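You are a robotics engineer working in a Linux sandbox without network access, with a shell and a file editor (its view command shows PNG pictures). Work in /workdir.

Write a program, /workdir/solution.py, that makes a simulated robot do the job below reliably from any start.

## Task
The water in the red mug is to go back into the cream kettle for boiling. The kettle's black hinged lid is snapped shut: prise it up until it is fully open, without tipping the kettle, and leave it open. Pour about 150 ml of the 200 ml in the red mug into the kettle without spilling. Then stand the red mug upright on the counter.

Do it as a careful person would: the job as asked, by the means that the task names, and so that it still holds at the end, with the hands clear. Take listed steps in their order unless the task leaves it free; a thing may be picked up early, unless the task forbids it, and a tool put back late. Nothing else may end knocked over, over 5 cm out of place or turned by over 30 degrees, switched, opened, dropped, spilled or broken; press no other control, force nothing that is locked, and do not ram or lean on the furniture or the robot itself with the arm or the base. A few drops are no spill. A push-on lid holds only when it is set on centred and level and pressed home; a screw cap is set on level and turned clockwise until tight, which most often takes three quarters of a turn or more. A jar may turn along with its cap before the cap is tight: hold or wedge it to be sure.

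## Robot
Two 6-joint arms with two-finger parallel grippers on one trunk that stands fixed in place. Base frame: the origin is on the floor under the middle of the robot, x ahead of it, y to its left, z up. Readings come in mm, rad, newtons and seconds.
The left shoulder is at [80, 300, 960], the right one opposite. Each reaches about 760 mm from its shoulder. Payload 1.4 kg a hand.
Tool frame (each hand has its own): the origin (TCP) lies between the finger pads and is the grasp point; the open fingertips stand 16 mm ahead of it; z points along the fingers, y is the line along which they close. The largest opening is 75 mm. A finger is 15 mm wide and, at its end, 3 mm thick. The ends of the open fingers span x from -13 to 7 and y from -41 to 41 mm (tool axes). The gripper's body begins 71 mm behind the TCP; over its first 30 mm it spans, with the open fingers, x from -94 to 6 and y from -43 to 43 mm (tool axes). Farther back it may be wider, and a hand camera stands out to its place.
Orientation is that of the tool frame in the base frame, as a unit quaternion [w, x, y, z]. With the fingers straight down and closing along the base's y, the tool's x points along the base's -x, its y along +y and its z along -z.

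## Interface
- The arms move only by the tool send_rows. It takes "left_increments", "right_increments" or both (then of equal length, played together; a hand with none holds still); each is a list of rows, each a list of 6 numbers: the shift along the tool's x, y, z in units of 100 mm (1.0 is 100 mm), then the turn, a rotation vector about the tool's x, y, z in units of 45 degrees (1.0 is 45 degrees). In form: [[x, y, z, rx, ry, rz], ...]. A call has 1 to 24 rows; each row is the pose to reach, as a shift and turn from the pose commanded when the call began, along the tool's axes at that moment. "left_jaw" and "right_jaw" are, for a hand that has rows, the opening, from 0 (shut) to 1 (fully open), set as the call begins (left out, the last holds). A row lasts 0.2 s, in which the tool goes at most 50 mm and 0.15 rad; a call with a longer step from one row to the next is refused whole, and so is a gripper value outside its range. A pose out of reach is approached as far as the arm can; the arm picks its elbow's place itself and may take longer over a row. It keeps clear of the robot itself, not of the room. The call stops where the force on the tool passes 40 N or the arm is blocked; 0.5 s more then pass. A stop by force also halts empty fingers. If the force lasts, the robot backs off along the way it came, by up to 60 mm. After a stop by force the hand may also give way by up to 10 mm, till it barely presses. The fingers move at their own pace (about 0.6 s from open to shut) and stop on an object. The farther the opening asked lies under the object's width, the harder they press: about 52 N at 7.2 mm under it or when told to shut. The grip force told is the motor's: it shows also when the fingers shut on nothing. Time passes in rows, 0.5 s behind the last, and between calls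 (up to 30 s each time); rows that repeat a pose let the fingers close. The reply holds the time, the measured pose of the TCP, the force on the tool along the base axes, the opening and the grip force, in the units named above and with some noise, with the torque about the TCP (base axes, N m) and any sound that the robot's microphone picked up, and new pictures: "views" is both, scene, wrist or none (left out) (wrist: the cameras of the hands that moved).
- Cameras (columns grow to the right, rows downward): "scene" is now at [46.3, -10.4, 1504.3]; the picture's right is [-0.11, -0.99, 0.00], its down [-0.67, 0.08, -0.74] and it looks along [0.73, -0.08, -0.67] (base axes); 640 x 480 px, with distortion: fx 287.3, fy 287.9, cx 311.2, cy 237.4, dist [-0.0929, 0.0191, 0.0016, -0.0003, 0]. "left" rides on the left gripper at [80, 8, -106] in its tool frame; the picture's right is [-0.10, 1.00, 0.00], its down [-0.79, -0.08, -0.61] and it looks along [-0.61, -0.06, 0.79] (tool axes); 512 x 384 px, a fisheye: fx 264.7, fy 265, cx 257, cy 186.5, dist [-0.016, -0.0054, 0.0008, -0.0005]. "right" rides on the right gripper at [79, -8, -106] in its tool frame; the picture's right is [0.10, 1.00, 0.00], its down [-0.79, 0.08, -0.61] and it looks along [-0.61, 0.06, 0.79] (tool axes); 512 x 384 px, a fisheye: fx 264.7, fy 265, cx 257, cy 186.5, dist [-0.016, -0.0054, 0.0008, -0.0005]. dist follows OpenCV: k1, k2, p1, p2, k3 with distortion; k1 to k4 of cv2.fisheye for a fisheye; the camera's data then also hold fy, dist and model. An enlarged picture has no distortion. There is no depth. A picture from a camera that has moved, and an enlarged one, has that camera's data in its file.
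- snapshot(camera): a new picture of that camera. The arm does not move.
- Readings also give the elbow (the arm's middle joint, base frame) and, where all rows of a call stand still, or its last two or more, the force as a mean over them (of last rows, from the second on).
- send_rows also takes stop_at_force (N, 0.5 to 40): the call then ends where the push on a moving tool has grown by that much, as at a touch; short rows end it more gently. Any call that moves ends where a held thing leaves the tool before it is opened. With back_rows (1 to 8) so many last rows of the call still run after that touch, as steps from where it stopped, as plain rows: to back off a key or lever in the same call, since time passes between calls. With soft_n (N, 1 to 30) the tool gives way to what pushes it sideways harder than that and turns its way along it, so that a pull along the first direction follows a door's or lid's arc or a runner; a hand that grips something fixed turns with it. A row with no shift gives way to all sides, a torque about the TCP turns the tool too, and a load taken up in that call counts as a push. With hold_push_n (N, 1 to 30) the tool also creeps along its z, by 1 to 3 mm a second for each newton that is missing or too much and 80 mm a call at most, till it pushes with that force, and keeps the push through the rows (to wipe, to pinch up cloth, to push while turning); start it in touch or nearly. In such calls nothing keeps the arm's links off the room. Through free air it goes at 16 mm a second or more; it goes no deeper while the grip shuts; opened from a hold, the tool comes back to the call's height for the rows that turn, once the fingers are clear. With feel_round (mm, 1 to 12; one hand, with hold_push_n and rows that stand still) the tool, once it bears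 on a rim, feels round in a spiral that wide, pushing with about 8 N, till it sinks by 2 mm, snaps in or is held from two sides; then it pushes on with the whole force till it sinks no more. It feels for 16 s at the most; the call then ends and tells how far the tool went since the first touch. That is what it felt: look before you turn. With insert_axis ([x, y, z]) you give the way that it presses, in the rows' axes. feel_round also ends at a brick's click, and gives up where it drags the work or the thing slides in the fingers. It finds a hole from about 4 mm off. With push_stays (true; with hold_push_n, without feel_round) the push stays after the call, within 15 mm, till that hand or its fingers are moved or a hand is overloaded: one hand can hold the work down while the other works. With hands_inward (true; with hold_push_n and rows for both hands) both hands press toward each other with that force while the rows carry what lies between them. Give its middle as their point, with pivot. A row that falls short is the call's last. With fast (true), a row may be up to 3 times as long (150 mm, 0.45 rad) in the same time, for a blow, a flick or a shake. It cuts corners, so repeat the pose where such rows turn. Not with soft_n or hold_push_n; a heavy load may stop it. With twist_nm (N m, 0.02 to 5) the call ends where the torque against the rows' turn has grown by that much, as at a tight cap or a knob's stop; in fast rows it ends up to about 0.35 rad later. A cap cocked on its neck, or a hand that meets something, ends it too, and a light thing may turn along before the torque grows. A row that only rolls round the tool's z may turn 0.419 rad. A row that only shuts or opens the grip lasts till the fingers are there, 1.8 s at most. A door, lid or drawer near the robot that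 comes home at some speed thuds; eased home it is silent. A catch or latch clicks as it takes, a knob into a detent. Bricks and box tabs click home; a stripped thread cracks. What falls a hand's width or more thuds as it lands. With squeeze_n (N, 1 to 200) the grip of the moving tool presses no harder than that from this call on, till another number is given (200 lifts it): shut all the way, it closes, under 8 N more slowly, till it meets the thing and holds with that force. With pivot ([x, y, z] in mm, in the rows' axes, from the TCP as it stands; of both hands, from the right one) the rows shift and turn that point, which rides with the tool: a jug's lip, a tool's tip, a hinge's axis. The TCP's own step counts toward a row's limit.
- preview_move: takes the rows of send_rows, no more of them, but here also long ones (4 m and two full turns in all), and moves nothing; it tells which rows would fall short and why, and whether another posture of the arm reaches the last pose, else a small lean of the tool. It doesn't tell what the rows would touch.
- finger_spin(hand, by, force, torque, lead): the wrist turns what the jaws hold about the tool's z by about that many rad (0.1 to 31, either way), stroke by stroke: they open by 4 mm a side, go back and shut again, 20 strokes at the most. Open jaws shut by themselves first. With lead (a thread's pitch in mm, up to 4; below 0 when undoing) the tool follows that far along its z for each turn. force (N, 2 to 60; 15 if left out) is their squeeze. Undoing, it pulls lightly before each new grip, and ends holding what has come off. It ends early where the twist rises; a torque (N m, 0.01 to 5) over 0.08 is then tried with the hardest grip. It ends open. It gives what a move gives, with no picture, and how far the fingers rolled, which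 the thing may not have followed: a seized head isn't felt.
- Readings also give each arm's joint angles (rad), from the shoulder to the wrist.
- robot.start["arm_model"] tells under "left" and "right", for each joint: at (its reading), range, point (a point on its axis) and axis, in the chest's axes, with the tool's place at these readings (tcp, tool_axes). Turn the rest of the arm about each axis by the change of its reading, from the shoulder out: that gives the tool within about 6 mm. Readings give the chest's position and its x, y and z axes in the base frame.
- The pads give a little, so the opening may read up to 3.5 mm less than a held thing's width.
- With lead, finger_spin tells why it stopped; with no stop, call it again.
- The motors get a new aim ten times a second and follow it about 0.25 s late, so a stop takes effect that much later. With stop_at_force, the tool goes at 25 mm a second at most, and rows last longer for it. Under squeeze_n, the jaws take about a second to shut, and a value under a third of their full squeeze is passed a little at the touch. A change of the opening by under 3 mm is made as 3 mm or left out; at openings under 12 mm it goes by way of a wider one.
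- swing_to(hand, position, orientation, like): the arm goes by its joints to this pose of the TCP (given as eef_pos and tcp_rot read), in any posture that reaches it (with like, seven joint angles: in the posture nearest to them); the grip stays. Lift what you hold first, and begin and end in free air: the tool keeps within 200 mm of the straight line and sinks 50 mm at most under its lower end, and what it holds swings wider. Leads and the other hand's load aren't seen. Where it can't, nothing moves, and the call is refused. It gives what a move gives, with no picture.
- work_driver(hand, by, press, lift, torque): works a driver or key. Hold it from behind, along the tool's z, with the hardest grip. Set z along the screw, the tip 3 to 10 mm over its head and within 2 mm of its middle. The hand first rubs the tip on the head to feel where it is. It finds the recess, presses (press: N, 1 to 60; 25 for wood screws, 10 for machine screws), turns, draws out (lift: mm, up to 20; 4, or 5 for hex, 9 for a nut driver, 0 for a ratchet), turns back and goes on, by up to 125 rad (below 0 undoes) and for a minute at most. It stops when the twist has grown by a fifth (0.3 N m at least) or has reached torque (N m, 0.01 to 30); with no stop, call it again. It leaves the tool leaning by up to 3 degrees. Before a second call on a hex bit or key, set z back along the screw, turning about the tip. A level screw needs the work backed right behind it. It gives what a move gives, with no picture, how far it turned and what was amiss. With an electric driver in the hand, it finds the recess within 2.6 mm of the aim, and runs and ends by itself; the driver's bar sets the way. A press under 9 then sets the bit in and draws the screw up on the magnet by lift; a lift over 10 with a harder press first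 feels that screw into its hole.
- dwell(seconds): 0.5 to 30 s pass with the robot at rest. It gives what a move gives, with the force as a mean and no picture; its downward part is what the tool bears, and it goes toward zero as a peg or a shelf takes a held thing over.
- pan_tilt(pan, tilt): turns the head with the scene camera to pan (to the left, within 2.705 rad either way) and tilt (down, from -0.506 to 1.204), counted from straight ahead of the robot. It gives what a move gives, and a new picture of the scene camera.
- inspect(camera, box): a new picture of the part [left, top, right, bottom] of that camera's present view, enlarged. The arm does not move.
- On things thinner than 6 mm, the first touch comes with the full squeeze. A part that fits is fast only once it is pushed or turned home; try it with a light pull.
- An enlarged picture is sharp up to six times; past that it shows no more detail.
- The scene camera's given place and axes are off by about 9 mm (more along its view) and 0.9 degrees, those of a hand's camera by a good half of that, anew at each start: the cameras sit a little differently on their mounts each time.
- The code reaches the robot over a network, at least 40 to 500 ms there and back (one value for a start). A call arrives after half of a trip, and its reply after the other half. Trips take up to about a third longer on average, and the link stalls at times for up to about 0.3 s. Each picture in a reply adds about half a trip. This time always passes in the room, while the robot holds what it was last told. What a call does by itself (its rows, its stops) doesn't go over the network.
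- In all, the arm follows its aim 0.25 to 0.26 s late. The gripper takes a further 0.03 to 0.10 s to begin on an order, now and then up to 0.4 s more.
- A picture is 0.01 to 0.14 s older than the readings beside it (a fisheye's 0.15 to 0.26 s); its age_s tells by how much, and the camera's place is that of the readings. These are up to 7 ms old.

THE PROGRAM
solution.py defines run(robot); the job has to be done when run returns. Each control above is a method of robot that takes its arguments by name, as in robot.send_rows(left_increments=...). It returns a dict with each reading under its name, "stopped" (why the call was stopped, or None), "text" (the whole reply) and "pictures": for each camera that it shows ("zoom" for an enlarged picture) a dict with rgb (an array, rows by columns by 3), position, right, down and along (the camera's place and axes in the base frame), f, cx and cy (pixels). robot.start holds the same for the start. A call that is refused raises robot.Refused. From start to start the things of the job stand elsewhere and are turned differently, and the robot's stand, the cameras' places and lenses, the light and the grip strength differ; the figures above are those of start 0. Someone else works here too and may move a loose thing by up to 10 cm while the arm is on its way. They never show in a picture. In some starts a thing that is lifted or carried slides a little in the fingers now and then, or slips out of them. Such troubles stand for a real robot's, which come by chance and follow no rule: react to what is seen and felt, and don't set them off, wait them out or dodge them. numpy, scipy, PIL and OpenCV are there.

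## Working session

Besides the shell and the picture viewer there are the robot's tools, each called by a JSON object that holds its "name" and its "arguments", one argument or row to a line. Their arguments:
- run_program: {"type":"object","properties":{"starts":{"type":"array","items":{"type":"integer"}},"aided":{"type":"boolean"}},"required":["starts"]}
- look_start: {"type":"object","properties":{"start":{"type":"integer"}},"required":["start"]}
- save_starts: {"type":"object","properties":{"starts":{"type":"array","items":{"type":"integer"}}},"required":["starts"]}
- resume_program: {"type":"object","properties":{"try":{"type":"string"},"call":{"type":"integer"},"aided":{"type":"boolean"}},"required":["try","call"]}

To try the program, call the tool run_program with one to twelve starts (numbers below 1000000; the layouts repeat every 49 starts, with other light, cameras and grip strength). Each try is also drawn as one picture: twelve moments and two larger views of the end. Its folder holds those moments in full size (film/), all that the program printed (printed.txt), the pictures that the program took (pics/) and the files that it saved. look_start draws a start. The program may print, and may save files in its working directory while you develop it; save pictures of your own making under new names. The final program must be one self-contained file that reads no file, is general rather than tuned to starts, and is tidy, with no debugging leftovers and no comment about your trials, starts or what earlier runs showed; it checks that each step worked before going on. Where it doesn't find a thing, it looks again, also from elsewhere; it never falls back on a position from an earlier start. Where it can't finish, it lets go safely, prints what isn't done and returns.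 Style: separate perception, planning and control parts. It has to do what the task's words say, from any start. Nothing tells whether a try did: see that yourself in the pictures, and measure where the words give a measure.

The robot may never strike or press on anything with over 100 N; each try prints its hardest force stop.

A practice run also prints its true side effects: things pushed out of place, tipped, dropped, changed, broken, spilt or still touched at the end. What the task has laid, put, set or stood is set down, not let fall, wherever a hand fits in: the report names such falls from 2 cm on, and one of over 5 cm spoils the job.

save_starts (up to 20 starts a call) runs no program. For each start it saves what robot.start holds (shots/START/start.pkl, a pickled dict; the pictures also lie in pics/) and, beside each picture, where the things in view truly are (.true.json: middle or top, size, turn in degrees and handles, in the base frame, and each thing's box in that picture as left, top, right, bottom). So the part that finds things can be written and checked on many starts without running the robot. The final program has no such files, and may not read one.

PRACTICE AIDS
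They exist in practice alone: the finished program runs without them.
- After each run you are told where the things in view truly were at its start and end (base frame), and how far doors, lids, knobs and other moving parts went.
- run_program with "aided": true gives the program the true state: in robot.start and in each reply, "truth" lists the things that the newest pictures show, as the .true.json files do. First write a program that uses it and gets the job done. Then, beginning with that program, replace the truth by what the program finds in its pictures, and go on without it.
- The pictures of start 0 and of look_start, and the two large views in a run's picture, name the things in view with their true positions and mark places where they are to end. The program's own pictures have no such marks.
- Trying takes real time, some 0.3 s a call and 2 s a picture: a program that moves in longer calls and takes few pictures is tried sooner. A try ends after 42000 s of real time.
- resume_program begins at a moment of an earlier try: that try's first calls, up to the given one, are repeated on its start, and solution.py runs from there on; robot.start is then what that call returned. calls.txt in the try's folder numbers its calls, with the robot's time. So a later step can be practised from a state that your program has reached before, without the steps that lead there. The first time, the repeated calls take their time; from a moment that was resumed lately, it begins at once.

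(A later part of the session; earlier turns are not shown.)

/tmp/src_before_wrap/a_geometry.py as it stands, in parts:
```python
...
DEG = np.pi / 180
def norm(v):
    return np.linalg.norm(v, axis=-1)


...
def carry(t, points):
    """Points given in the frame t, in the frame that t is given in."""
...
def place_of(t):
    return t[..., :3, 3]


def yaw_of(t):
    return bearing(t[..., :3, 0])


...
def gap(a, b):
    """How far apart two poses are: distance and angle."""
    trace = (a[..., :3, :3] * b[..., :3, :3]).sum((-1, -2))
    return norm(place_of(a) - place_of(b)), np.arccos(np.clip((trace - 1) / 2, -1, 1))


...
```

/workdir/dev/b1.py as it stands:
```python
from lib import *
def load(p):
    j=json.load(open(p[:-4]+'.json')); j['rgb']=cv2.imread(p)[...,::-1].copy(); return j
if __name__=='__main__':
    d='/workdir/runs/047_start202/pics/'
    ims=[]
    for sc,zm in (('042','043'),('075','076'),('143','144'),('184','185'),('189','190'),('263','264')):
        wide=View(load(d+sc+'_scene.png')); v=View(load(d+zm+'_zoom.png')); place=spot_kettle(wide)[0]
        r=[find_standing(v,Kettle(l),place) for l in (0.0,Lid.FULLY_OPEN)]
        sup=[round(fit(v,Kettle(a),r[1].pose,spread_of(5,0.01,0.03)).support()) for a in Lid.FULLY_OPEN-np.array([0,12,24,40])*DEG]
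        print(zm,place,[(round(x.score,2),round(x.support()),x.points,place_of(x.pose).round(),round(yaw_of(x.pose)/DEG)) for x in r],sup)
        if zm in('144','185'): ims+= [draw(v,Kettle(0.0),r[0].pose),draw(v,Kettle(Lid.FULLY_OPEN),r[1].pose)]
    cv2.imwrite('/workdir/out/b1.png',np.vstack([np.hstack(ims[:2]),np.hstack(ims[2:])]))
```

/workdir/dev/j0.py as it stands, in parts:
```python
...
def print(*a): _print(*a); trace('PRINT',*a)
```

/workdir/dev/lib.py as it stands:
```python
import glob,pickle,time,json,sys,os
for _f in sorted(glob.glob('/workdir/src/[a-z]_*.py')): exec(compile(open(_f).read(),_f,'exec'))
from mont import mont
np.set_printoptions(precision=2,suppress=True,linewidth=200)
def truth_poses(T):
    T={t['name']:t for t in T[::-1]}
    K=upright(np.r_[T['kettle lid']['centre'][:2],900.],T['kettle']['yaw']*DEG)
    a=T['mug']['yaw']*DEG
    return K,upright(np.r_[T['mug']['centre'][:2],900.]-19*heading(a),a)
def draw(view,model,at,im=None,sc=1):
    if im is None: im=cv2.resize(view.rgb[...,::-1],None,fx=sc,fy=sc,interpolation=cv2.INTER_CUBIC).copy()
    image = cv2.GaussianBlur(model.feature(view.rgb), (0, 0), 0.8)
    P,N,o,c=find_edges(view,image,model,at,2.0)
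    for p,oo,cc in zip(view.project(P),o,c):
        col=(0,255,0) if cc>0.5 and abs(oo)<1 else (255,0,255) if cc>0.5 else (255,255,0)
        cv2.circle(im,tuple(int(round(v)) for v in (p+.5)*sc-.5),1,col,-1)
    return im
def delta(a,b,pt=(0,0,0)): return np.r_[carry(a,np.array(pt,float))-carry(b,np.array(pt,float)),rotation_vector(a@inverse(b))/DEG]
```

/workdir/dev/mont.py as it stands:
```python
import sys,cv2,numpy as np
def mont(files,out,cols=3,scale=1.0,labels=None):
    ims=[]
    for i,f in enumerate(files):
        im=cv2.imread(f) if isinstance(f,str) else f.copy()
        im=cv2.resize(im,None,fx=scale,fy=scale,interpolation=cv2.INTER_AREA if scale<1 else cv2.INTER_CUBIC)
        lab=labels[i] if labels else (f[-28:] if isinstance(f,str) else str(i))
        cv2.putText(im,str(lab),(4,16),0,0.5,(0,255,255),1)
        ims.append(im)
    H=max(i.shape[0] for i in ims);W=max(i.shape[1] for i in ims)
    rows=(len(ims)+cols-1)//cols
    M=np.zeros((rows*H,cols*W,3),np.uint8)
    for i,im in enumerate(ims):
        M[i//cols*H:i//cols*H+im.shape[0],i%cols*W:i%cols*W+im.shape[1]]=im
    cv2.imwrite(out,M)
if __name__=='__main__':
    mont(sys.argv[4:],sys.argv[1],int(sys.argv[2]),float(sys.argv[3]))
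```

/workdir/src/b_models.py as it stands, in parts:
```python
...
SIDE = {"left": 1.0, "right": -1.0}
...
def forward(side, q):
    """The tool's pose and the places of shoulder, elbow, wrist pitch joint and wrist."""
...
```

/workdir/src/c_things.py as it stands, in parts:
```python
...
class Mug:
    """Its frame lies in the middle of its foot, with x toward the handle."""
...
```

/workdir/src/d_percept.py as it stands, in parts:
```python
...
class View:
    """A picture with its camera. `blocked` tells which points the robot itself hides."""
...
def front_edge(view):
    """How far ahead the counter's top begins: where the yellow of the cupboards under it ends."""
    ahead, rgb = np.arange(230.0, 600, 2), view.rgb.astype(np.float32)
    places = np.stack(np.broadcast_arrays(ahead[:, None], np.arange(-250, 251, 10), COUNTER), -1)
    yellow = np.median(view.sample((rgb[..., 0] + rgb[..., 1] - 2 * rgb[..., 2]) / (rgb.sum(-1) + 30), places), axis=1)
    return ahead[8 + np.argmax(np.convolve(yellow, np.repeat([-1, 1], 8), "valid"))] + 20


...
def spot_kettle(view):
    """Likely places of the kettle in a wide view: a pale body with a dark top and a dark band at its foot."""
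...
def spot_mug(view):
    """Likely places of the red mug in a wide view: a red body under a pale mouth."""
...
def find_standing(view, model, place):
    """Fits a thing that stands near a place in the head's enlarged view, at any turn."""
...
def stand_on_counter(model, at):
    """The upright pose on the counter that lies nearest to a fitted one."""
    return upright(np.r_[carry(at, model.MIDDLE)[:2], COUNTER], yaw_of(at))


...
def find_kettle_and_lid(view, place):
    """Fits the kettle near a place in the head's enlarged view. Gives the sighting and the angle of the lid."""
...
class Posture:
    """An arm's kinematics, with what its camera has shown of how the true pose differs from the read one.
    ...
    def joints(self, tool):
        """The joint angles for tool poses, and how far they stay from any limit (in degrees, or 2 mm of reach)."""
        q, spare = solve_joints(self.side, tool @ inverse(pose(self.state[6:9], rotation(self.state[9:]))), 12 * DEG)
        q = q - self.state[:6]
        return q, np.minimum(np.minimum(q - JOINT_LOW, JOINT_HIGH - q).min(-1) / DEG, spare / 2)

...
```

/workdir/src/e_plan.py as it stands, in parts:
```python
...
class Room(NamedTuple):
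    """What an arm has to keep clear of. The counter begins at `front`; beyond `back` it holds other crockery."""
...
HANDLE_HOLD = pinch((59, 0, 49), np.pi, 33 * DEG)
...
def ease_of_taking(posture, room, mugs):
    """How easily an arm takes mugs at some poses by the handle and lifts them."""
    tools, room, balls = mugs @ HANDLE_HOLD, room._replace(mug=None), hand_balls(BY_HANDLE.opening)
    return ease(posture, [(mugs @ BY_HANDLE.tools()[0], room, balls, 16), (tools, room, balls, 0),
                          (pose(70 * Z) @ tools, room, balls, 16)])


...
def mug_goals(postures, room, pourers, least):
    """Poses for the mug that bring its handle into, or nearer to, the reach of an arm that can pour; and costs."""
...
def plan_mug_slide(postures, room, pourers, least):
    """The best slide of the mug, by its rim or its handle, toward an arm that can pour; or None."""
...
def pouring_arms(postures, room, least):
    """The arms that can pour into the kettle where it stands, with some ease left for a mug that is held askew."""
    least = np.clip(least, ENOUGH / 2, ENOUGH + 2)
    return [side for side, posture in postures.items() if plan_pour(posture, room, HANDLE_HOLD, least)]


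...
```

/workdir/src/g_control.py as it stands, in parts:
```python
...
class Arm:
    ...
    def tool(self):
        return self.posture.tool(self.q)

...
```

{"name": "run_program", "arguments": {
  "starts": [210,211,212,213,214,215,216,217,218,219,220,221],
  "aided": false
}}

```text
start 210: the program ran to its end; ended at 367 s after 189 calls; force stops 0; side effects: none; picture: runs/050_start210/film.png
truly, at the start (base frame, mm): kettle lid middle [576.0, 90.0, 1099.0], turned to -0.0 degrees (shut 0.0, open 82.0); mug middle [628.0, -237.0, 947.0], turned 109.0 degrees; kettle middle [593.0, 112.0, 998.0], turned 54.0 degrees; tea counter top [660.0, -50.0, 900.0], turned -90.0 degrees; sponge middle [600.0, 480.0, 916.0]; kettle switch middle [685.0, 75.0, 922.0], turned to -0.0 degrees (shut 0.0, open 14.0); left tea cupboard door middle [495.0, 345.0, 477.0], turned to 0.0 degrees (shut 0.0, open 100.0)
truly, at the end (base frame, mm): kettle lid middle [605.0, 131.0, 1156.0], turned to 82.0 degrees (shut 0.0, open 82.0); mug middle [556.0, -163.0, 947.0], turned 153.0 degrees; kettle middle [593.0, 113.0, 998.0], turned 54.0 degrees; tea counter top [660.0, -50.0, 900.0], turned -90.0 degrees; sponge middle [600.0, 480.0, 916.0]
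truly, parts that move: kettle lid turns from 0 (shut) to 82 (open) degrees: -0 at the start, -0 to 82 on the way, 82 at the end; kettle switch turns from 0 (shut) to 14 (open) degrees: -0 at the start, -0 to -0 on the way, 0 at the end; left tea cupboard door turns from 0 (shut) to 100 (open) degrees: 0 at the start, 0 to 0 on the way, 0 at the end
Trouble: the mug has slid in the fingers.
Trouble: what comes next is out of the arms' reach.
Trouble: what comes next is out of the arms' reach.
Trouble: what comes next is out of the arms' reach.
Trouble: what comes next is out of the arms' reach.
Trouble: what comes next is out of the arms' reach.
Trouble: what comes next is out of the arms' reach.
Trouble: what comes next is out of the arms' reach.
Trouble: what comes next is out of the arms' reach.
Trouble: what comes next is out of the arms' reach.
Giving up: too many tries. Not done: pouring.

start 211: the program ran to its end; ended at 226 s after 118 calls; force stops 0; side effects: none; picture: runs/050_start211/film.png
truly, at the start (base frame, mm): kettle lid middle [535.0, 145.0, 1099.0], turned to -0.0 degrees (shut 0.0, open 82.0); mug middle [572.0, -157.0, 947.0], turned -66.0 degrees; kettle middle [563.0, 148.0, 998.0], turned 7.0 degrees; tea counter top [660.0, 50.0, 900.0], turned -90.0 degrees; kettle switch middle [599.0, 55.0, 922.0], turned to -0.0 degrees (shut 0.0, open 14.0); sponge middle [600.0, 580.0, 916.0]; mug middle [780.0, -220.0, 947.0], turned 38.0 degrees; parts carton middle [648.0, -294.0, 533.0], turned -93.0 degrees; left tea cupboard door middle [495.0, 445.0, 477.0], turned to 0.0 degrees (shut 0.0, open 100.0); mug middle [780.0, 100.0, 947.0], turned 136.0 degrees
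truly, at the end (base frame, mm): kettle lid middle [595.0, 150.0, 1156.0], turned to 81.9 degrees (shut 0.0, open 82.0); mug middle [564.0, -156.0, 947.0], turned -120.0 degrees; kettle middle [573.0, 146.0, 998.0], turned 7.0 degrees; tea counter top [660.0, 50.0, 900.0], turned -90.0 degrees; sponge middle [600.0, 580.0, 916.0]
truly, parts that move: kettle lid turns from 0 (shut) to 82 (open) degrees: -0 at the start, -0 to 82 on the way, 81.9 at the end; kettle switch turns from 0 (shut) to 14 (open) degrees: -0 at the start, -0 to -0 on the way, 0 at the end; left tea cupboard door turns from 0 (shut) to 100 (open) degrees: 0 at the start, 0 to 0 on the way, 0 at the end
Done: the lid is open, the mug stands, and 154 ml were poured, going by the level in the mug.

start 212: the program ran to its end; ended at 220 s after 110 calls; force stops 0; side effects: none; picture: runs/050_start212/film.png
truly, at the start (base frame, mm): kettle lid middle [581.0, 45.0, 1099.0], turned to -0.0 degrees (shut 0.0, open 82.0); mug middle [608.0, -178.0, 947.0], turned -55.0 degrees; kettle middle [579.0, 73.0, 998.0], turned 95.0 degrees; tea counter top [510.0, 0.0, 900.0], turned -90.0 degrees; sponge middle [450.0, 530.0, 916.0]
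truly, at the end (base frame, mm): kettle lid middle [578.0, 98.0, 1156.0], turned to 82.0 degrees (shut 0.0, open 82.0); mug middle [558.0, -216.0, 947.0], turned -122.0 degrees; kettle middle [581.0, 76.0, 998.0], turned 96.0 degrees; tea counter top [510.0, 0.0, 900.0], turned -90.0 degrees; sponge middle [450.0, 530.0, 916.0]
truly, parts that move: kettle lid turns from 0 (shut) to 82 (open) degrees: -0 at the start, -0 to 82 on the way, 82 at the end; coffee machine switch turns from -7 (shut) to 7 (open) degrees: -7 at the start, -7 to -7 on the way, -7 at the end
Done: the lid is open, the mug stands, and 148 ml were poured, going by the level in the mug.

start 213: the program ran to its end; ended at 314 s after 151 calls; force stops 0; side effects: spilled 13 ml or g; something was spilt; picture: runs/050_start213/film.png
truly, at the start (base frame, mm): kettle lid middle [544.0, 193.0, 1099.0], turned to -0.0 degrees (shut 0.0, open 82.0); mug middle [514.0, -95.0, 947.0], turned 161.0 degrees; kettle middle [548.0, 221.0, 998.0], turned 83.0 degrees; tea counter top [610.0, 50.0, 900.0], turned -90.0 degrees; sponge middle [550.0, 580.0, 916.0]; mug middle [725.0, -220.0, 947.0], turned 38.0 degrees
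truly, at the end (base frame, mm): kettle lid middle [551.0, 244.0, 1156.0], turned to 82.0 degrees (shut 0.0, open 82.0); mug middle [513.0, -95.0, 947.0], turned 170.0 degrees; kettle middle [549.0, 222.0, 998.0], turned 83.0 degrees; tea counter top [610.0, 50.0, 900.0], turned -90.0 degrees; sponge middle [550.0, 580.0, 916.0]
truly, parts that move: kettle lid turns from 0 (shut) to 82 (open) degrees: -0 at the start, -0 to 82 on the way, 82 at the end
Trouble: the left arm was stopped: stopped in row 8 (left hand): the held thing left the tool; the commanded pose is now the measured one.
Done: the lid is open, the mug stands, and 150 ml were poured, going by the level in the mug. About 12 ml were spilt before the pour.

start 214: the program ran to its end; ended at 398 s after 164 calls; force stops 0; side effects: none; picture: runs/050_start214/film.png
truly, at the start (base frame, mm): kettle lid middle [525.0, 163.0, 1099.0], turned to -0.0 degrees (shut 0.0, open 82.0); mug middle [570.0, -132.0, 947.0], turned 84.0 degrees; kettle middle [497.0, 160.0, 998.0], turned -173.0 degrees; tea counter top [560.0, 50.0, 900.0], turned -90.0 degrees; kettle switch middle [461.0, 253.0, 922.0], turned to -0.0 degrees (shut 0.0, open 14.0); sponge middle [500.0, 580.0, 916.0]; mug middle [707.0, -220.0, 947.0], turned 38.0 degrees; parts carton middle [548.0, -294.0, 533.0], turned -93.0 degrees; left tea cupboard door middle [395.0, 445.0, 477.0], turned to 0.0 degrees (shut 0.0, open 100.0)
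truly, at the end (base frame, mm): kettle lid middle [477.0, 156.0, 1156.0], turned to 81.8 degrees (shut 0.0, open 82.0); mug middle [539.0, -135.0, 947.0], turned 131.0 degrees; kettle middle [499.0, 161.0, 998.0], turned -169.0 degrees; tea counter top [560.0, 50.0, 900.0], turned -90.0 degrees; sponge middle [500.0, 580.0, 916.0]; kettle switch middle [456.0, 250.0, 922.0], turned to 0.0 degrees (shut 0.0, open 14.0)
truly, parts that move: kettle lid turns from 0 (shut) to 82 (open) degrees: -0 at the start, -0 to 82 on the way, 81.8 at the end; kettle switch turns from 0 (shut) to 14 (open) degrees: -0 at the start, -0 to -0 on the way, 0 at the end; left tea cupboard door turns from 0 (shut) to 100 (open) degrees: 0 at the start, 0 to 0 on the way, 0 at the end
Done: the lid is open, the mug stands, and 155 ml were poured, going by the level in the mug.

start 215: the program ran to its end; ended at 426 s after 224 calls; force stops 0; side effects: none; picture: runs/050_start215/film.png
truly, at the start (base frame, mm): kettle lid middle [598.0, 156.0, 1099.0], turned to -0.0 degrees (shut 0.0, open 82.0); mug middle [700.0, -208.0, 947.0], turned -68.0 degrees; kettle middle [579.0, 177.0, 998.0], turned 134.0 degrees; tea counter top [660.0, -150.0, 900.0], turned -90.0 degrees; sponge middle [600.0, 380.0, 916.0]; kettle switch middle [633.0, 261.0, 922.0], turned to -0.0 degrees (shut 0.0, open 14.0); left tea cupboard door middle [495.0, 245.0, 477.0], turned to 0.0 degrees (shut 0.0, open 100.0); middle tea cupboard door middle [495.0, -230.0, 477.0], turned to 0.0 degrees (shut 0.0, open 100.0); mug middle [850.0, -288.0, 947.0], turned 38.0 degrees
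truly, at the end (base frame, mm): kettle lid middle [564.0, 187.0, 1156.0], turned to 81.9 degrees (shut 0.0, open 82.0); mug middle [555.0, -105.0, 947.0], turned 152.0 degrees; kettle middle [576.0, 168.0, 998.0], turned 122.0 degrees; tea counter top [660.0, -150.0, 900.0], turned -90.0 degrees; sponge middle [600.0, 380.0, 916.0]
truly, parts that move: kettle lid turns from 0 (shut) to 82 (open) degrees: -0 at the start, -0 to 82 on the way, 81.9 at the end; kettle switch turns from 0 (shut) to 14 (open) degrees: -0 at the start, -0 to -0 on the way, 0 at the end; left tea cupboard door turns from 0 (shut) to 100 (open) degrees: 0 at the start, 0 to 0 on the way, 0 at the end; middle tea cupboard door turns from 0 (shut) to 100 (open) degrees: 0 at the start, 0 to 0 on the way, 0 at the end
Done: the lid is open, the mug stands, and 147 ml were poured, going by the level in the mug.

start 216: the program ran to its end; ended at 318 s after 154 calls; force stops 0; side effects: none; picture: runs/050_start216/film.png
truly, at the start (base frame, mm): kettle lid middle [581.0, 94.0, 1099.0], turned to -0.0 degrees (shut 0.0, open 82.0); mug middle [559.0, -180.0, 947.0], turned 90.0 degrees; kettle middle [559.0, 111.0, 998.0], turned 143.0 degrees; tea counter top [560.0, 0.0, 900.0], turned -90.0 degrees; sponge middle [500.0, 530.0, 916.0]; kettle switch middle [598.0, 202.0, 922.0], turned to -0.0 degrees (shut 0.0, open 14.0); parts carton middle [548.0, -344.0, 533.0], turned -93.0 degrees; left tea cupboard door middle [395.0, 395.0, 477.0], turned to 0.0 degrees (shut 0.0, open 100.0)
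truly, at the end (base frame, mm): kettle lid middle [539.0, 114.0, 1156.0], turned to 81.9 degrees (shut 0.0, open 82.0); mug middle [545.0, -201.0, 947.0], turned 165.0 degrees; kettle middle [554.0, 98.0, 998.0], turned 132.0 degrees; tea counter top [560.0, 0.0, 900.0], turned -90.0 degrees; sponge middle [500.0, 530.0, 916.0]
truly, parts that move: kettle lid turns from 0 (shut) to 82 (open) degrees: -0 at the start, -0 to 82 on the way, 81.9 at the end; kettle switch turns from 0 (shut) to 14 (open) degrees: -0 at the start, -0 to -0 on the way, 0 at the end; left tea cupboard door turns from 0 (shut) to 100 (open) degrees: 0 at the start, 0 to 0 on the way, 0 at the end
Done: the lid is open, the mug stands, and 148 ml were poured, going by the level in the mug.

start 217: the program ran to its end; ended at 325 s after 159 calls; force stops 0; side effects: none; picture: runs/050_start217/film.png
truly, at the start (base frame, mm): kettle lid middle [547.0, 150.0, 1099.0], turned to -0.0 degrees (shut 0.0, open 82.0); mug middle [520.0, -120.0, 947.0], turned -143.0 degrees; kettle middle [552.0, 178.0, 998.0], turned 80.0 degrees; tea counter top [560.0, -50.0, 900.0], turned -90.0 degrees; sponge middle [500.0, 480.0, 916.0]; left tea cupboard door middle [395.0, 345.0, 477.0], turned to 0.0 degrees (shut 0.0, open 100.0); mug middle [750.0, -197.0, 947.0], turned 38.0 degrees
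truly, at the end (base frame, mm): kettle lid middle [556.0, 199.0, 1156.0], turned to 81.8 degrees (shut 0.0, open 82.0); mug middle [530.0, -82.0, 947.0], turned 153.0 degrees; kettle middle [551.0, 178.0, 998.0], turned 76.0 degrees; tea counter top [560.0, -50.0, 900.0], turned -90.0 degrees; sponge middle [500.0, 480.0, 916.0]
truly, parts that move: kettle lid turns from 0 (shut) to 82 (open) degrees: -0 at the start, -0 to 82 on the way, 81.8 at the end; left tea cupboard door turns from 0 (shut) to 100 (open) degrees: 0 at the start, 0 to 0 on the way, 0 at the end; kettle switch turns from 0 (shut) to 14 (open) degrees: -0 at the start, -0 to -0 on the way, 0 at the end
Done: the lid is open, the mug stands, and 152 ml were poured, going by the level in the mug.

start 218: the program ran to its end; ended at 439 s after 230 calls; force stops 0; side effects: kettle was pushed out of place; mug red is still touched; picture: runs/050_start218/film.png
truly, at the start (base frame, mm): kettle lid middle [556.0, 123.0, 1099.0], turned to -0.0 degrees (shut 0.0, open 82.0); mug middle [539.0, -120.0, 947.0], turned 180.0 degrees; kettle middle [557.0, 151.0, 998.0], turned 90.0 degrees; tea counter top [510.0, 50.0, 900.0], turned -90.0 degrees; sponge middle [450.0, 580.0, 916.0]; kettle switch middle [654.0, 175.0, 922.0], turned to -0.0 degrees (shut 0.0, open 14.0)
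truly, at the end (base frame, mm): kettle lid middle [581.0, 176.0, 1156.0], turned to 82.0 degrees (shut 0.0, open 82.0); mug middle [551.0, -105.0, 953.0], turned 150.0 degrees; kettle middle [568.0, 159.0, 998.0], turned 53.0 degrees; tea counter top [510.0, 50.0, 900.0], turned -90.0 degrees; kettle switch middle [659.0, 119.0, 922.0], turned to 0.0 degrees (shut 0.0, open 14.0); mug middle [787.0, -220.0, 947.0], turned 38.0 degrees; mug middle [787.0, 100.0, 947.0], turned 136.0 degrees
truly, parts that move: kettle lid turns from 0 (shut) to 82 (open) degrees: -0 at the start, -0 to 82 on the way, 82 at the end; kettle switch turns from 0 (shut) to 14 (open) degrees: -0 at the start, -0 to -0 on the way, 0 at the end
Trouble: the mug cannot be poured as it lies in the hand.
Trouble: the left arm was stopped: stopped in row 13 (left hand): the arm was blocked; the commanded pose is now the measured one.
Trouble: the left arm was stopped: stopped in row 6 (left hand): the arm was blocked; the commanded pose is now the measured one.
Trouble: the left arm was stopped: stopped in row 7 (left hand): the arm was blocked; the commanded pose is now the measured one.
Trouble: the left arm was stopped: stopped in row 2 (left hand): the arm was blocked; the commanded pose is now the measured one.
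Trouble: the left arm was stopped: stopped in row 7 (left hand): the arm was blocked; the commanded pose is now the measured one.
Trouble: the left arm was stopped: stopped in row 4 (left hand): the arm was blocked; the commanded pose is now the measured one.
Trouble: the left arm was stopped: stopped in row 7 (left hand): the arm was blocked; the commanded pose is now the measured one.
Trouble: the left arm was stopped: stopped in row 7 (left hand): the arm was blocked; the commanded pose is now the measured one.
Trouble: the left arm was stopped: stopped in row 2 (left hand): the arm was blocked; the commanded pose is now the measured one.
Giving up: the left arm was stopped: stopped in row 7 (left hand): the arm was blocked; the commanded pose is now the measured one. Not done: pouring, standing the mug on the counter, putting the kettle back.

start 219: the program ran to its end; ended at 472 s after 201 calls; force stops 0; side effects: none; picture: runs/050_start219/film.png
truly, at the start (base frame, mm): kettle lid middle [597.0, 210.0, 1099.0], turned to -0.0 degrees (shut 0.0, open 82.0); mug middle [681.0, -152.0, 947.0], turned 179.0 degrees; kettle middle [569.0, 211.0, 998.0], turned 178.0 degrees; tea counter top [660.0, -50.0, 900.0], turned -90.0 degrees; kettle switch middle [548.0, 308.0, 922.0], turned to -0.0 degrees (shut 0.0, open 14.0); sponge middle [600.0, 480.0, 916.0]; left tea cupboard door middle [495.0, 345.0, 477.0], turned to 0.0 degrees (shut 0.0, open 100.0)
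truly, at the end (base frame, mm): kettle lid middle [553.0, 231.0, 1156.0], turned to 81.8 degrees (shut 0.0, open 82.0); mug middle [556.0, -75.0, 947.0], turned 165.0 degrees; kettle middle [574.0, 232.0, 998.0], turned -178.0 degrees; tea counter top [660.0, -50.0, 900.0], turned -90.0 degrees; kettle switch middle [547.0, 328.0, 922.0], turned to 0.0 degrees (shut 0.0, open 14.0); sponge middle [600.0, 480.0, 916.0]
truly, parts that move: kettle lid turns from 0 (shut) to 82 (open) degrees: -0 at the start, -0 to 82 on the way, 81.8 at the end; kettle switch turns from 0 (shut) to 14 (open) degrees: -0 at the start, -0 to -0 on the way, 0 at the end; left tea cupboard door turns from 0 (shut) to 100 (open) degrees: 0 at the start, 0 to 0 on the way, 0 at the end
Done: the lid is open, the mug stands, and 149 ml were poured, going by the level in the mug.

start 220: the program ran to its end; ended at 325 s after 159 calls; force stops 0; side effects: none; picture: runs/050_start220/film.png
truly, at the start (base frame, mm): kettle lid middle [569.0, 244.0, 1099.0], turned to -0.0 degrees (shut 0.0, open 82.0); mug middle [446.0, -32.0, 947.0], turned -105.0 degrees; kettle middle [541.0, 243.0, 998.0], turned -175.0 degrees; tea counter top [560.0, 50.0, 900.0], turned -90.0 degrees; kettle switch middle [509.0, 337.0, 922.0], turned to -0.0 degrees (shut 0.0, open 14.0); sponge middle [500.0, 580.0, 916.0]; parts carton middle [548.0, -294.0, 533.0], turned -93.0 degrees; left tea cupboard door middle [395.0, 445.0, 477.0], turned to 0.0 degrees (shut 0.0, open 100.0)
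truly, at the end (base frame, mm): kettle lid middle [505.0, 241.0, 1156.0], turned to 81.8 degrees (shut 0.0, open 82.0); mug middle [463.0, -12.0, 947.0], turned -176.0 degrees; kettle middle [526.0, 245.0, 998.0], turned -170.0 degrees; tea counter top [560.0, 50.0, 900.0], turned -90.0 degrees; sponge middle [500.0, 580.0, 916.0]; kettle switch middle [486.0, 336.0, 922.0], turned to 0.0 degrees (shut 0.0, open 14.0)
truly, parts that move: kettle lid turns from 0 (shut) to 82 (open) degrees: -0 at the start, -0 to 82 on the way, 81.8 at the end; kettle switch turns from 0 (shut) to 14 (open) degrees: -0 at the start, -0 to -0 on the way, 0 at the end; left tea cupboard door turns from 0 (shut) to 100 (open) degrees: 0 at the start, 0 to 0 on the way, 0 at the end
Done: the lid is open, the mug stands, and 153 ml were poured, going by the level in the mug.

start 221: the program ran to its end; ended at 313 s after 164 calls; force stops 0; side effects: none; picture: runs/050_start221/film.png
truly, at the start (base frame, mm): kettle lid middle [609.0, 172.0, 1099.0], turned to -0.0 degrees (shut 0.0, open 82.0); mug middle [528.0, -149.0, 947.0], turned 82.0 degrees; kettle middle [603.0, 144.0, 998.0], turned -101.0 degrees; tea counter top [660.0, -50.0, 900.0], turned -90.0 degrees; kettle switch middle [504.0, 139.0, 922.0], turned to -0.0 degrees (shut 0.0, open 14.0); sponge middle [600.0, 480.0, 916.0]; left tea cupboard door middle [495.0, 345.0, 477.0], turned to 0.0 degrees (shut 0.0, open 100.0); parts carton middle [648.0, -394.0, 533.0], turned -93.0 degrees
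truly, at the end (base frame, mm): kettle lid middle [594.0, 121.0, 1156.0], turned to 81.8 degrees (shut 0.0, open 82.0); mug middle [552.0, -130.0, 947.0], turned 124.0 degrees; kettle middle [597.0, 143.0, 998.0], turned -99.0 degrees; tea counter top [660.0, -50.0, 900.0], turned -90.0 degrees; sponge middle [600.0, 480.0, 916.0]
truly, parts that move: kettle lid turns from 0 (shut) to 82 (open) degrees: -0 at the start, -0 to 82 on the way, 81.8 at the end; kettle switch turns from 0 (shut) to 14 (open) degrees: -0 at the start, -0 to -0 on the way, 0 at the end; left tea cupboard door turns from 0 (shut) to 100 (open) degrees: 0 at the start, 0 to 0 on the way, 0 at the end
Done: the lid is open, the mug stands, and 149 ml were poured, going by the level in the mug.
```

View /workdir/runs/050_start218/film.png

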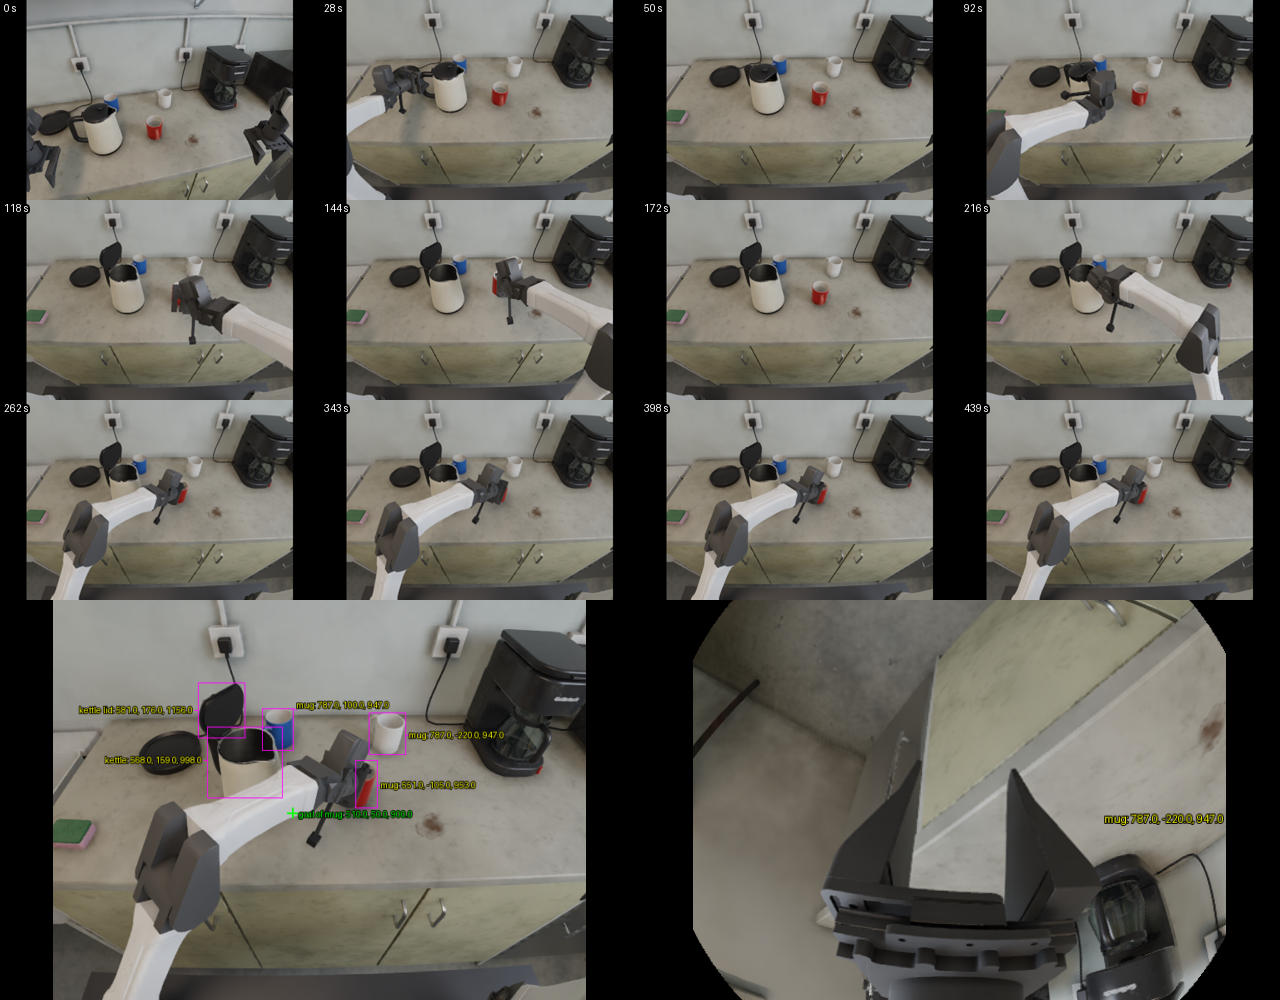

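View /workdir/runs/050_start210/film.png

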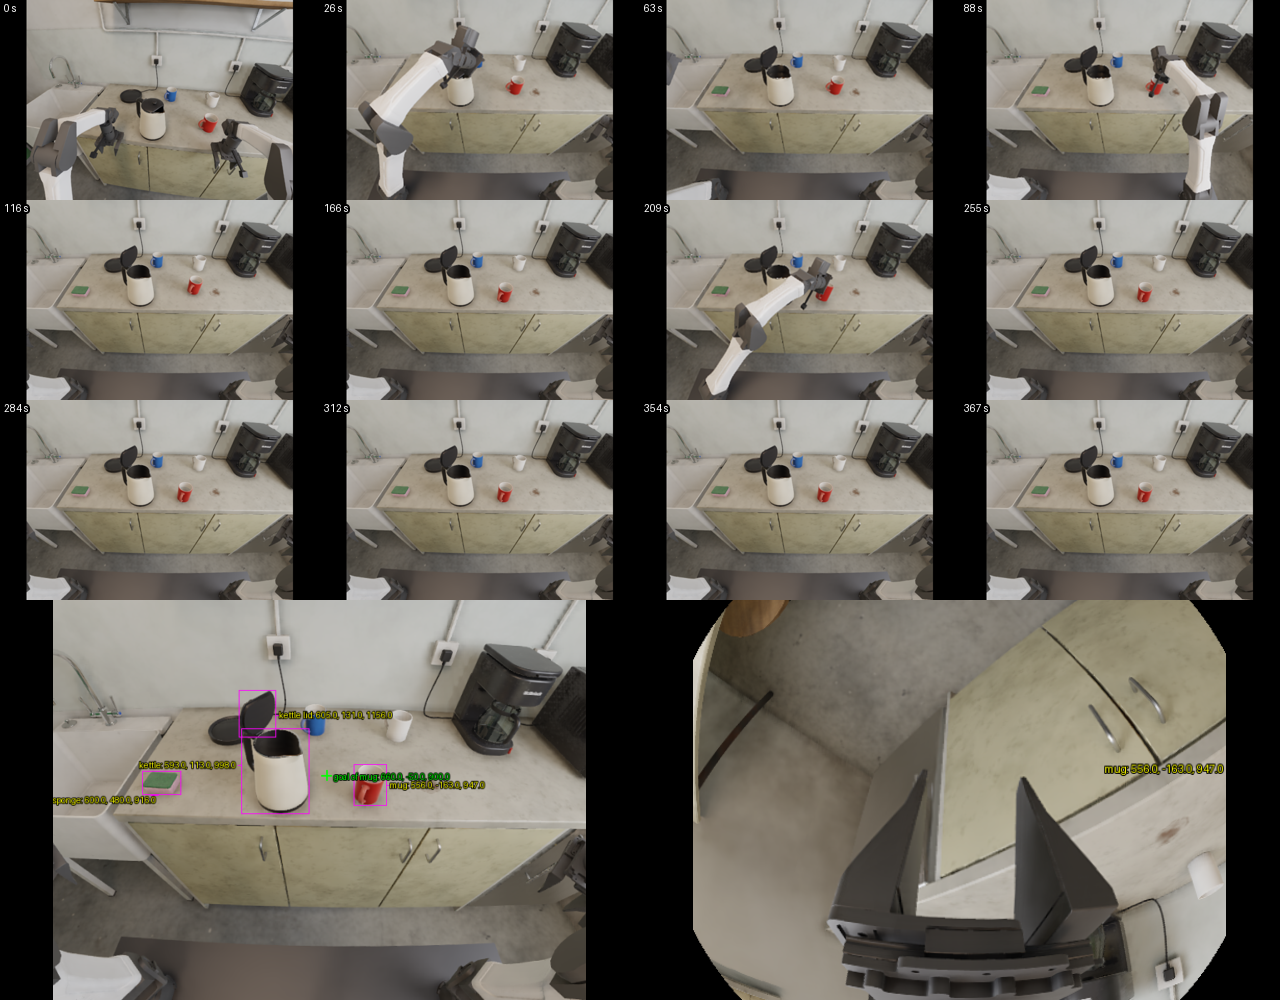

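```bash
cd /workdir; for s in 218 210 213; do echo == $s; awk '{printf "%s:%s:%s ", $1,$2,substr($4,1,2)}' runs/050_start$s/calls.txt | cut -d' ' -f85-235 | cut -c1-2100; ls runs/050_start$s/pics | grep png | sed 's/.png//' | tr '\n' ' ' | cut -c300-1500; echo; done
```

```text
== 218
85:170.6:se 86:171.7:pa 87:172.0:in 88:176.2:in 89:182.3:se 90:182.4:in 91:183.5:se 92:185.9:se 93:188.1:se 94:189.2:se 95:190.6:se 96:191.6:se 97:193.4:se 98:194.5:se 99:195.5:se 100:196.7:se 101:197.8:se 102:199.0:se 103:200.0:se 104:201.1:se 105:202.1:se 106:204.1:se 107:207.7:se 108:208.8:se 109:209.8:se 110:210.8:se 111:211.8:se 112:213.9:se 113:216.3:se 114:220.5:se 115:221.6:pa 116:222.0:in 117:226.6:in 118:231.8:se 119:235.1:se 120:235.2:in 121:236.3:se 122:238.8:se 123:241.0:se 124:242.1:se 125:243.1:se 126:244.4:se 127:245.4:se 128:246.4:se 129:248.3:se 130:249.3:se 131:250.3:se 132:251.3:se 133:252.6:se 134:253.6:se 135:254.9:se 136:255.9:se 137:256.9:se 138:259.1:se 139:260.1:se 140:262.2:se 141:265.9:se 142:266.8:sw 143:267.9:pa 144:268.1:in 145:275.1:se 146:276.2:se 147:278.6:se 148:279.4:sw 149:280.5:pa 150:280.8:in 151:288.6:se 152:289.4:sw 153:290.5:pa 154:290.8:in 155:297.6:se 156:298.6:se 157:300.5:se 158:301.9:se 159:303.4:se 160:304.8:se 161:307.2:se 162:309.1:se 163:310.3:se 164:311.3:se 165:313.3:se 166:315.8:se 167:319.8:se 168:323.2:se 169:324.3:pa 170:324.6:in 171:328.9:in 172:334.0:se 173:337.2:se 174:337.3:in 175:338.4:se 176:340.9:se 177:343.1:se 178:344.1:se 179:345.4:se 180:346.4:se 181:347.4:se 182:348.4:se 183:350.3:se 184:351.3:se 185:352.5:se 186:353.5:se 187:354.8:se 188:355.8:se 189:356.8:se 190:358.0:se 191:359.3:se 192:360.3:se 193:361.4:se 194:362.4:se 195:364.6:se 196:365.6:se 197:367.7:se 198:370.9:se 199:372.4:se 200:373.3:sw 201:374.4:pa 202:374.7:in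 203:382.2:se 204:383.0:sw 205:384.1:pa 206:384.4:in 207:390.9:se 208:391.9:se 209:394.1:se 210:396.0:se 211:396.9:sw 212:398.0:pa 213:398.3:in 214:405.4:se 215:406.3:sw 216:407.4:pa 217:407.6:in 218:415.0:se 219:415.8:sw 220:416.9:pa 221:417.2:in 222:424.0:se 223:425.5:se 224:426.4:sw 225:427.5:pa 226:427.8:in 227:434.5:se 228:435.6:se 229:438.2:se 230:439.0:sw 
e 108_zoom 109_zoom 112_zoom 113_right 116_right 118_right 122_right 140_scene 141_zoom 142_zoom 146_zoom 147_left 151_left 154_left 159_left 166_left 171_scene 172_zoom 174_left 177_scene 178_zoom 181_scene 182_zoom 184_left 198_scene 199_zoom 200_zoom 203_zoom 204_left 208_left 212_left 216_left 219_left 227_left 230_left 232_scene 233_zoom 236_scene 237_zoom 239_left 243_scene 244_zoom 247_scene 248_zoom 251_scene 252_zoom 254_left 256_scene 257_zoom 259_left 

== 210
85:151.7:se 86:152.7:se 87:153.7:se 88:154.8:se 89:155.8:se 90:157.9:se 91:160.3:se 92:165.0:se 93:166.1:pa 94:166.3:in 95:171.0:in 96:178.0:se 97:178.1:in 98:179.2:se 99:181.6:se 100:183.7:se 101:184.7:se 102:185.7:se 103:186.6:se 104:187.8:se 105:188.8:se 106:189.8:se 107:190.7:se 108:192.5:se 109:193.5:se 110:194.5:se 111:195.7:se 112:196.6:se 113:197.8:se 114:198.8:se 115:199.7:se 116:200.7:se 117:202.8:se 118:203.7:se 119:205.7:se 120:208.9:se 121:209.8:se 122:211.6:pa 123:211.8:in 124:218.6:se 125:219.5:se 126:221.2:se 127:222.5:se 128:223.9:se 129:226.3:se 130:228.1:se 131:229.2:se 132:230.2:se 133:232.6:se 134:234.9:se 135:240.1:se 136:241.2:pa 137:241.3:in 138:245.8:in 139:248.6:pa 140:248.8:in 141:253.3:in 142:255.4:pa 143:255.6:in 144:259.8:in 145:262.6:pa 146:262.8:in 147:267.2:in 148:269.3:pa 149:269.5:in 150:274.1:in 151:277.1:pa 152:277.3:in 153:281.7:in 154:283.9:pa 155:284.1:in 156:288.7:in 157:291.5:pa 158:291.7:in 159:296.1:in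 160:298.3:pa 161:298.7:in 162:303.1:in 163:305.8:pa 164:306.0:in 165:310.2:in 166:312.3:pa 167:312.5:in 168:316.7:in 169:319.7:pa 170:319.9:in 171:324.1:in 172:326.2:pa 173:326.4:in 174:330.7:in 175:333.5:pa 176:333.7:in 177:337.9:in 178:340.0:pa 179:340.2:in 180:345.0:in 181:347.7:pa 182:347.9:in 183:352.2:in 184:354.4:pa 185:354.6:in 186:358.9:in 187:361.6:pa 188:361.9:in 189:366.9:in 
m 119_left 124_left 129_left 132_left 141_left 145_left 146_scene 147_zoom 149_left 162_scene 163_zoom 164_zoom 165_scene 166_zoom 167_zoom 168_scene 169_zoom 170_zoom 171_scene 172_zoom 173_zoom 174_scene 175_zoom 176_zoom 177_scene 178_zoom 179_zoom 180_scene 181_zoom 182_zoom 183_scene 184_zoom 185_zoom 186_scene 187_zoom 188_zoom 189_scene 190_zoom 191_zoom 192_scene 193_zoom 194_zoom 195_scene 196_zoom 197_zoom 198_scene 199_zoom 200_zoom 201_scene 202_zoom 203_zoom 204_scene 205_zoom 206_zoom 207_scene 208_zoom 209_zoom 210_scene 211_zoom 212_zoom 213_scene 214_zoom 215_zoom 

== 213
85:175.6:se 86:176.9:se 87:179.1:se 88:181.6:se 89:185.8:se 90:187.0:pa 91:187.5:in 92:192.2:in 93:198.0:se 94:201.8:se 95:202.1:in 96:203.4:se 97:206.4:se 98:208.8:se 99:210.0:se 100:211.5:se 101:212.6:se 102:213.8:se 103:215.9:se 104:217.1:se 105:218.2:se 106:219.7:se 107:220.9:se 108:222.1:se 109:223.4:se 110:224.6:se 111:225.8:se 112:228.1:se 113:229.3:se 114:231.6:se 115:234.9:se 116:236.1:se 117:236.5:in 118:240.1:se 119:240.4:in 120:241.8:se 121:244.2:se 122:245.8:se 123:247.4:se 124:250.8:se 125:252.0:se 126:254.2:se 127:256.6:se 128:257.8:se 129:260.0:se 130:261.6:se 131:264.9:se 132:267.9:se 133:271.4:se 134:277.6:se 135:278.8:se 136:280.4:pa 137:280.8:in 138:286.8:se 139:287.9:se 140:289.7:se 141:290.9:se 142:293.1:se 143:295.1:se 144:296.5:se 145:297.6:se 146:299.8:se 147:302.6:se 148:307.3:se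 149:308.9:pa 150:309.3:in 151:313.7:in 
12_scene 113_zoom 114_zoom 118_zoom 119_left 123_left 126_left 129_left 138_left 142_left 143_zoom 145_zoom 146_left 152_left 155_left 164_left 165_scene 166_zoom 168_left 179_scene 180_zoom 181_zoom 
```

```bash
cd /workdir; cat > dev/b8.py <<'EOF'
from lib import *
rows=[]
for r in sorted(glob.glob('/workdir/runs/0[3-9]*_start*')):
    n=os.path.basename(r)
    if n[:3]<'034' or not os.path.exists(r+'/log.pkl'): continue
    try: L=pickle.load(open(r+'/log.pkl','rb'))
    except Exception as e: continue
    S=L['sent']; best=[]
    for l in L['looks']:
        if l.get('tag')!='held' or 'mug' not in l['truth']: continue
        s=[s for s in S if s['clock']==l['clock']]
        t=l['truth']['mug']
        if not s or t['tilt']>6 or s[0]['load'][0]<4: continue
        s=s[0]; p=Posture(s['side']); tool=p.tool(s['q'],s['state'])
        est=carry(l['found'],(19,0,47.5)); true=place_of(tool)+np.array(t['centre'])-est
        c,m=forward(s['side'],s['cmd'])[0],forward(s['side'],s['q'])[0]
        best.append((round(norm(true-place_of(c))),round(gap(c,m)[0]),round(gap(c,tool)[0]),s['call'],(true-place_of(m)).round().tolist()))
    if best: rows.append((max(best),n))
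    if n.startswith(('048','049')): print(n,best)
rows.sort(reverse=True)
for x in rows[:14]: print(x)
print([x[0][0] for x in rows])
EOF
dev/r b8 | cut -c1-600
```

```text
048_start202 [(69, 41, 64, 144, [9.0, 15.0, -26.0]), (77, 48, 73, 187, [9.0, 17.0, -27.0]), (77, 48, 72, 232, [9.0, 16.0, -27.0]), (72, 43, 68, 270, [8.0, 16.0, -28.0]), (57, 35, 66, 275, [0.0, -7.0, -22.0])]
049_start202 [(70, 44, 68, 90, [10.0, 15.0, -25.0]), (59, 35, 55, 95, [1.0, -6.0, -24.0])]
((77, 48, 73, 187, [9.0, 17.0, -27.0]), '048_start202')
((70, 57, 80, 103, [-1.0, 9.0, -11.0]), '039_start116')
((70, 44, 68, 90, [10.0, 15.0, -25.0]), '049_start202')
((69, 48, 73, 102, [1.0, 14.0, -18.0]), '045_start131')
((65, 51, 65, 117, [2.0, 7.0, -13.0]), '045_start133')
((64, 50, 64, 137, [-1.0, 13.0, -11.0]), '045_start142')
((63, 51, 61, 79, [-4.0, 5.0, -11.0]), '039_start126')
((63, 49, 62, 157, [-2.0, 6.0, -13.0]), '034_start68')
((63, 49, 59, 82, [-4.0, 5.0, -12.0]), '039_start130')
((62, 54, 63, 112, [-3.0, 8.0, -6.0]), '045_start143')
((62, 43, 61, 144, [-5.0, 8.0, -17.0]), '034_start56')
((58, 42, 54, 98, [2.0, 5.0, -16.0]), '036_start109')
((57, 52, 51, 135, [-6.0, -1.0, -4.0]), '039_start121')
((57, 48, 59, 61, [-7.0, 1.0, -7.0]), '040_start115')
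[77, 70, 70, 69, 65, 64, 63, 63, 63, 62, 62, 58, 57, 57, 57, 57, 56, 56, 55, 55, 55, 54, 54, 54, 53, 53, 53, 52, 52, 51, 51, 50, 50, 49, 49, 49, 49, 49, 48, 46, 44, 42, 41, 41, 32, 31, 26]
```

```bash
cd /workdir; cat dev/layouts.py | cut -c1-200; cat > dev/b9.py <<'EOF'
from layouts import *
from b1 import load
d='/workdir/runs/050_start210/pics/'
wide=View(load(d+'162_scene.png')); s,lid=find_kettle_and_lid(View(load(d+'163_zoom.png')),spot_kettle(wide)[0]); K=stand_on_counter(Kettle,s.pose)
M=stand_on_counter(Mug,find_standing(View(load(d+'164_zoom.png')),Mug(),spot_mug(wide)[0]).pose); front=front_edge(wide)
print('K',place_of(K),yaw_of(K)/DEG,'M',place_of(M),yaw_of(M)/DEG,front)
room=Room(K,lid,M,front,max(front+230,M[0,3]+70)); rng=np.random.default_rng(0)
for i in range(8):
    P={s:Posture(s) for s in SIDE}
    if i:
        for po in P.values(): po.state=np.r_[rng.normal(size=6)*1.5*DEG,rng.normal(size=3)*7,np.zeros(3)]
    out=[]
    for l in (6,3,1):
        pr=pouring_arms(P,room,min(2*l,6)) or pouring_arms(P,room,l/2)
        out.append((l,pr,len(mug_goals(P,room,pr,l)[0]) if pr else '-',bool(pr and plan_mug_slide(P,room,pr,l))))
    print(i,{s:round(ease_of_taking(P[s],room,M[None])[0],1) for s in P},'joint',round(P['left'].joints(M@HANDLE_HOLD)[1],1),out)
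EOF
dev/r b9 | cut -c1-260
```

```text
from lib import *
LAY=[truth_poses(json.load(open(f'/workdir/shots/{s}/pics/000_scene.true.json'))['things']) for s in range(49)]
def clear_kettle(K,lid,T,q,side,opening,fingers=True,knob=False):
    k=Kettle(lid); Ki=inverse(K)
    B=body_balls(opening); A,ra=arm_balls(side,q)
    P=carry(Ki,np.concatenate([carry(T,B[:,:3]),A],-2)); r=np.r_[B[:,3],ra]
    f=lambda P,kn: np.minimum.reduce([k.body_distance(P),k.handle_distance(P),k.lid_distance(P,kn),segment_distance(P,[-50,0,180],[-68,0,184])-13,P[...,2]])
    c=(f(P,True)-r).min(-1)
    F=finger_balls(opening); cf=(f(carry(Ki,carry(T,F[:,:3])),knob)-F[:,3]).min(-1)
    return c,cf
FRONT=[[t['centre'][0]+60-175 for t in json.load(open(f'/workdir/shots/{s}/pics/000_scene.true.json'))['things'] if t['name']=='sponge'][0] for s in range(49)]
K [563.97  90.79 900.  ] 52.64227107495302 M [ 561.9  -167.36  900.  ] 152.232144861721 478.0
0 {'left': np.float64(10.8), 'right': np.float64(14.0)} joint 24.9 [(6, ['left', 'right'], 53, True), (3, ['left', 'right'], 54, True), (1, ['left', 'right'], 55, True)]
1 {'left': np.float64(4.8), 'right': np.float64(14.0)} joint 19.0 [(6, ['left', 'right'], 52, True), (3, ['left', 'right'], 53, True), (1, ['left', 'right'], 56, True)]
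2 {'left': np.float64(6.9), 'right': np.float64(14.0)} joint 21.0 [(6, ['right'], 50, True), (3, ['right'], 51, True), (1, ['left', 'right'], 54, True)]
3 {'left': np.float64(6.4), 'right': np.float64(14.0)} joint 20.9 [(6, [], '-', False), (3, [], '-', False), (1, [], '-', False)]
4 {'left': np.float64(14.0), 'right': np.float64(14.0)} joint 30.8 [(6, ['right'], 52, True), (3, ['right'], 53, True), (1, ['left', 'right'], 56, True)]
5 {'left': np.float64(8.6), 'right': np.float64(14.0)} joint 22.7 [(6, ['left', 'right'], 52, True), (3, ['left', 'right'], 52, True), (1, ['left', 'right'], 53, True)]
6 {'left': np.float64(8.9), 'right': np.float64(14.0)} joint 22.6 [(6, ['left', 'right'], 52, True), (3, ['left', 'right'], 54, True), (1, ['left', 'right'], 56, True)]
7 {'left': np.float64(11.8), 'right': np.float64(14.0)} joint 26.7 [(6, ['left', 'right'], 55, True), (3, ['left', 'right'], 56, True), (1, ['left', 'right'], 56, True)]
```

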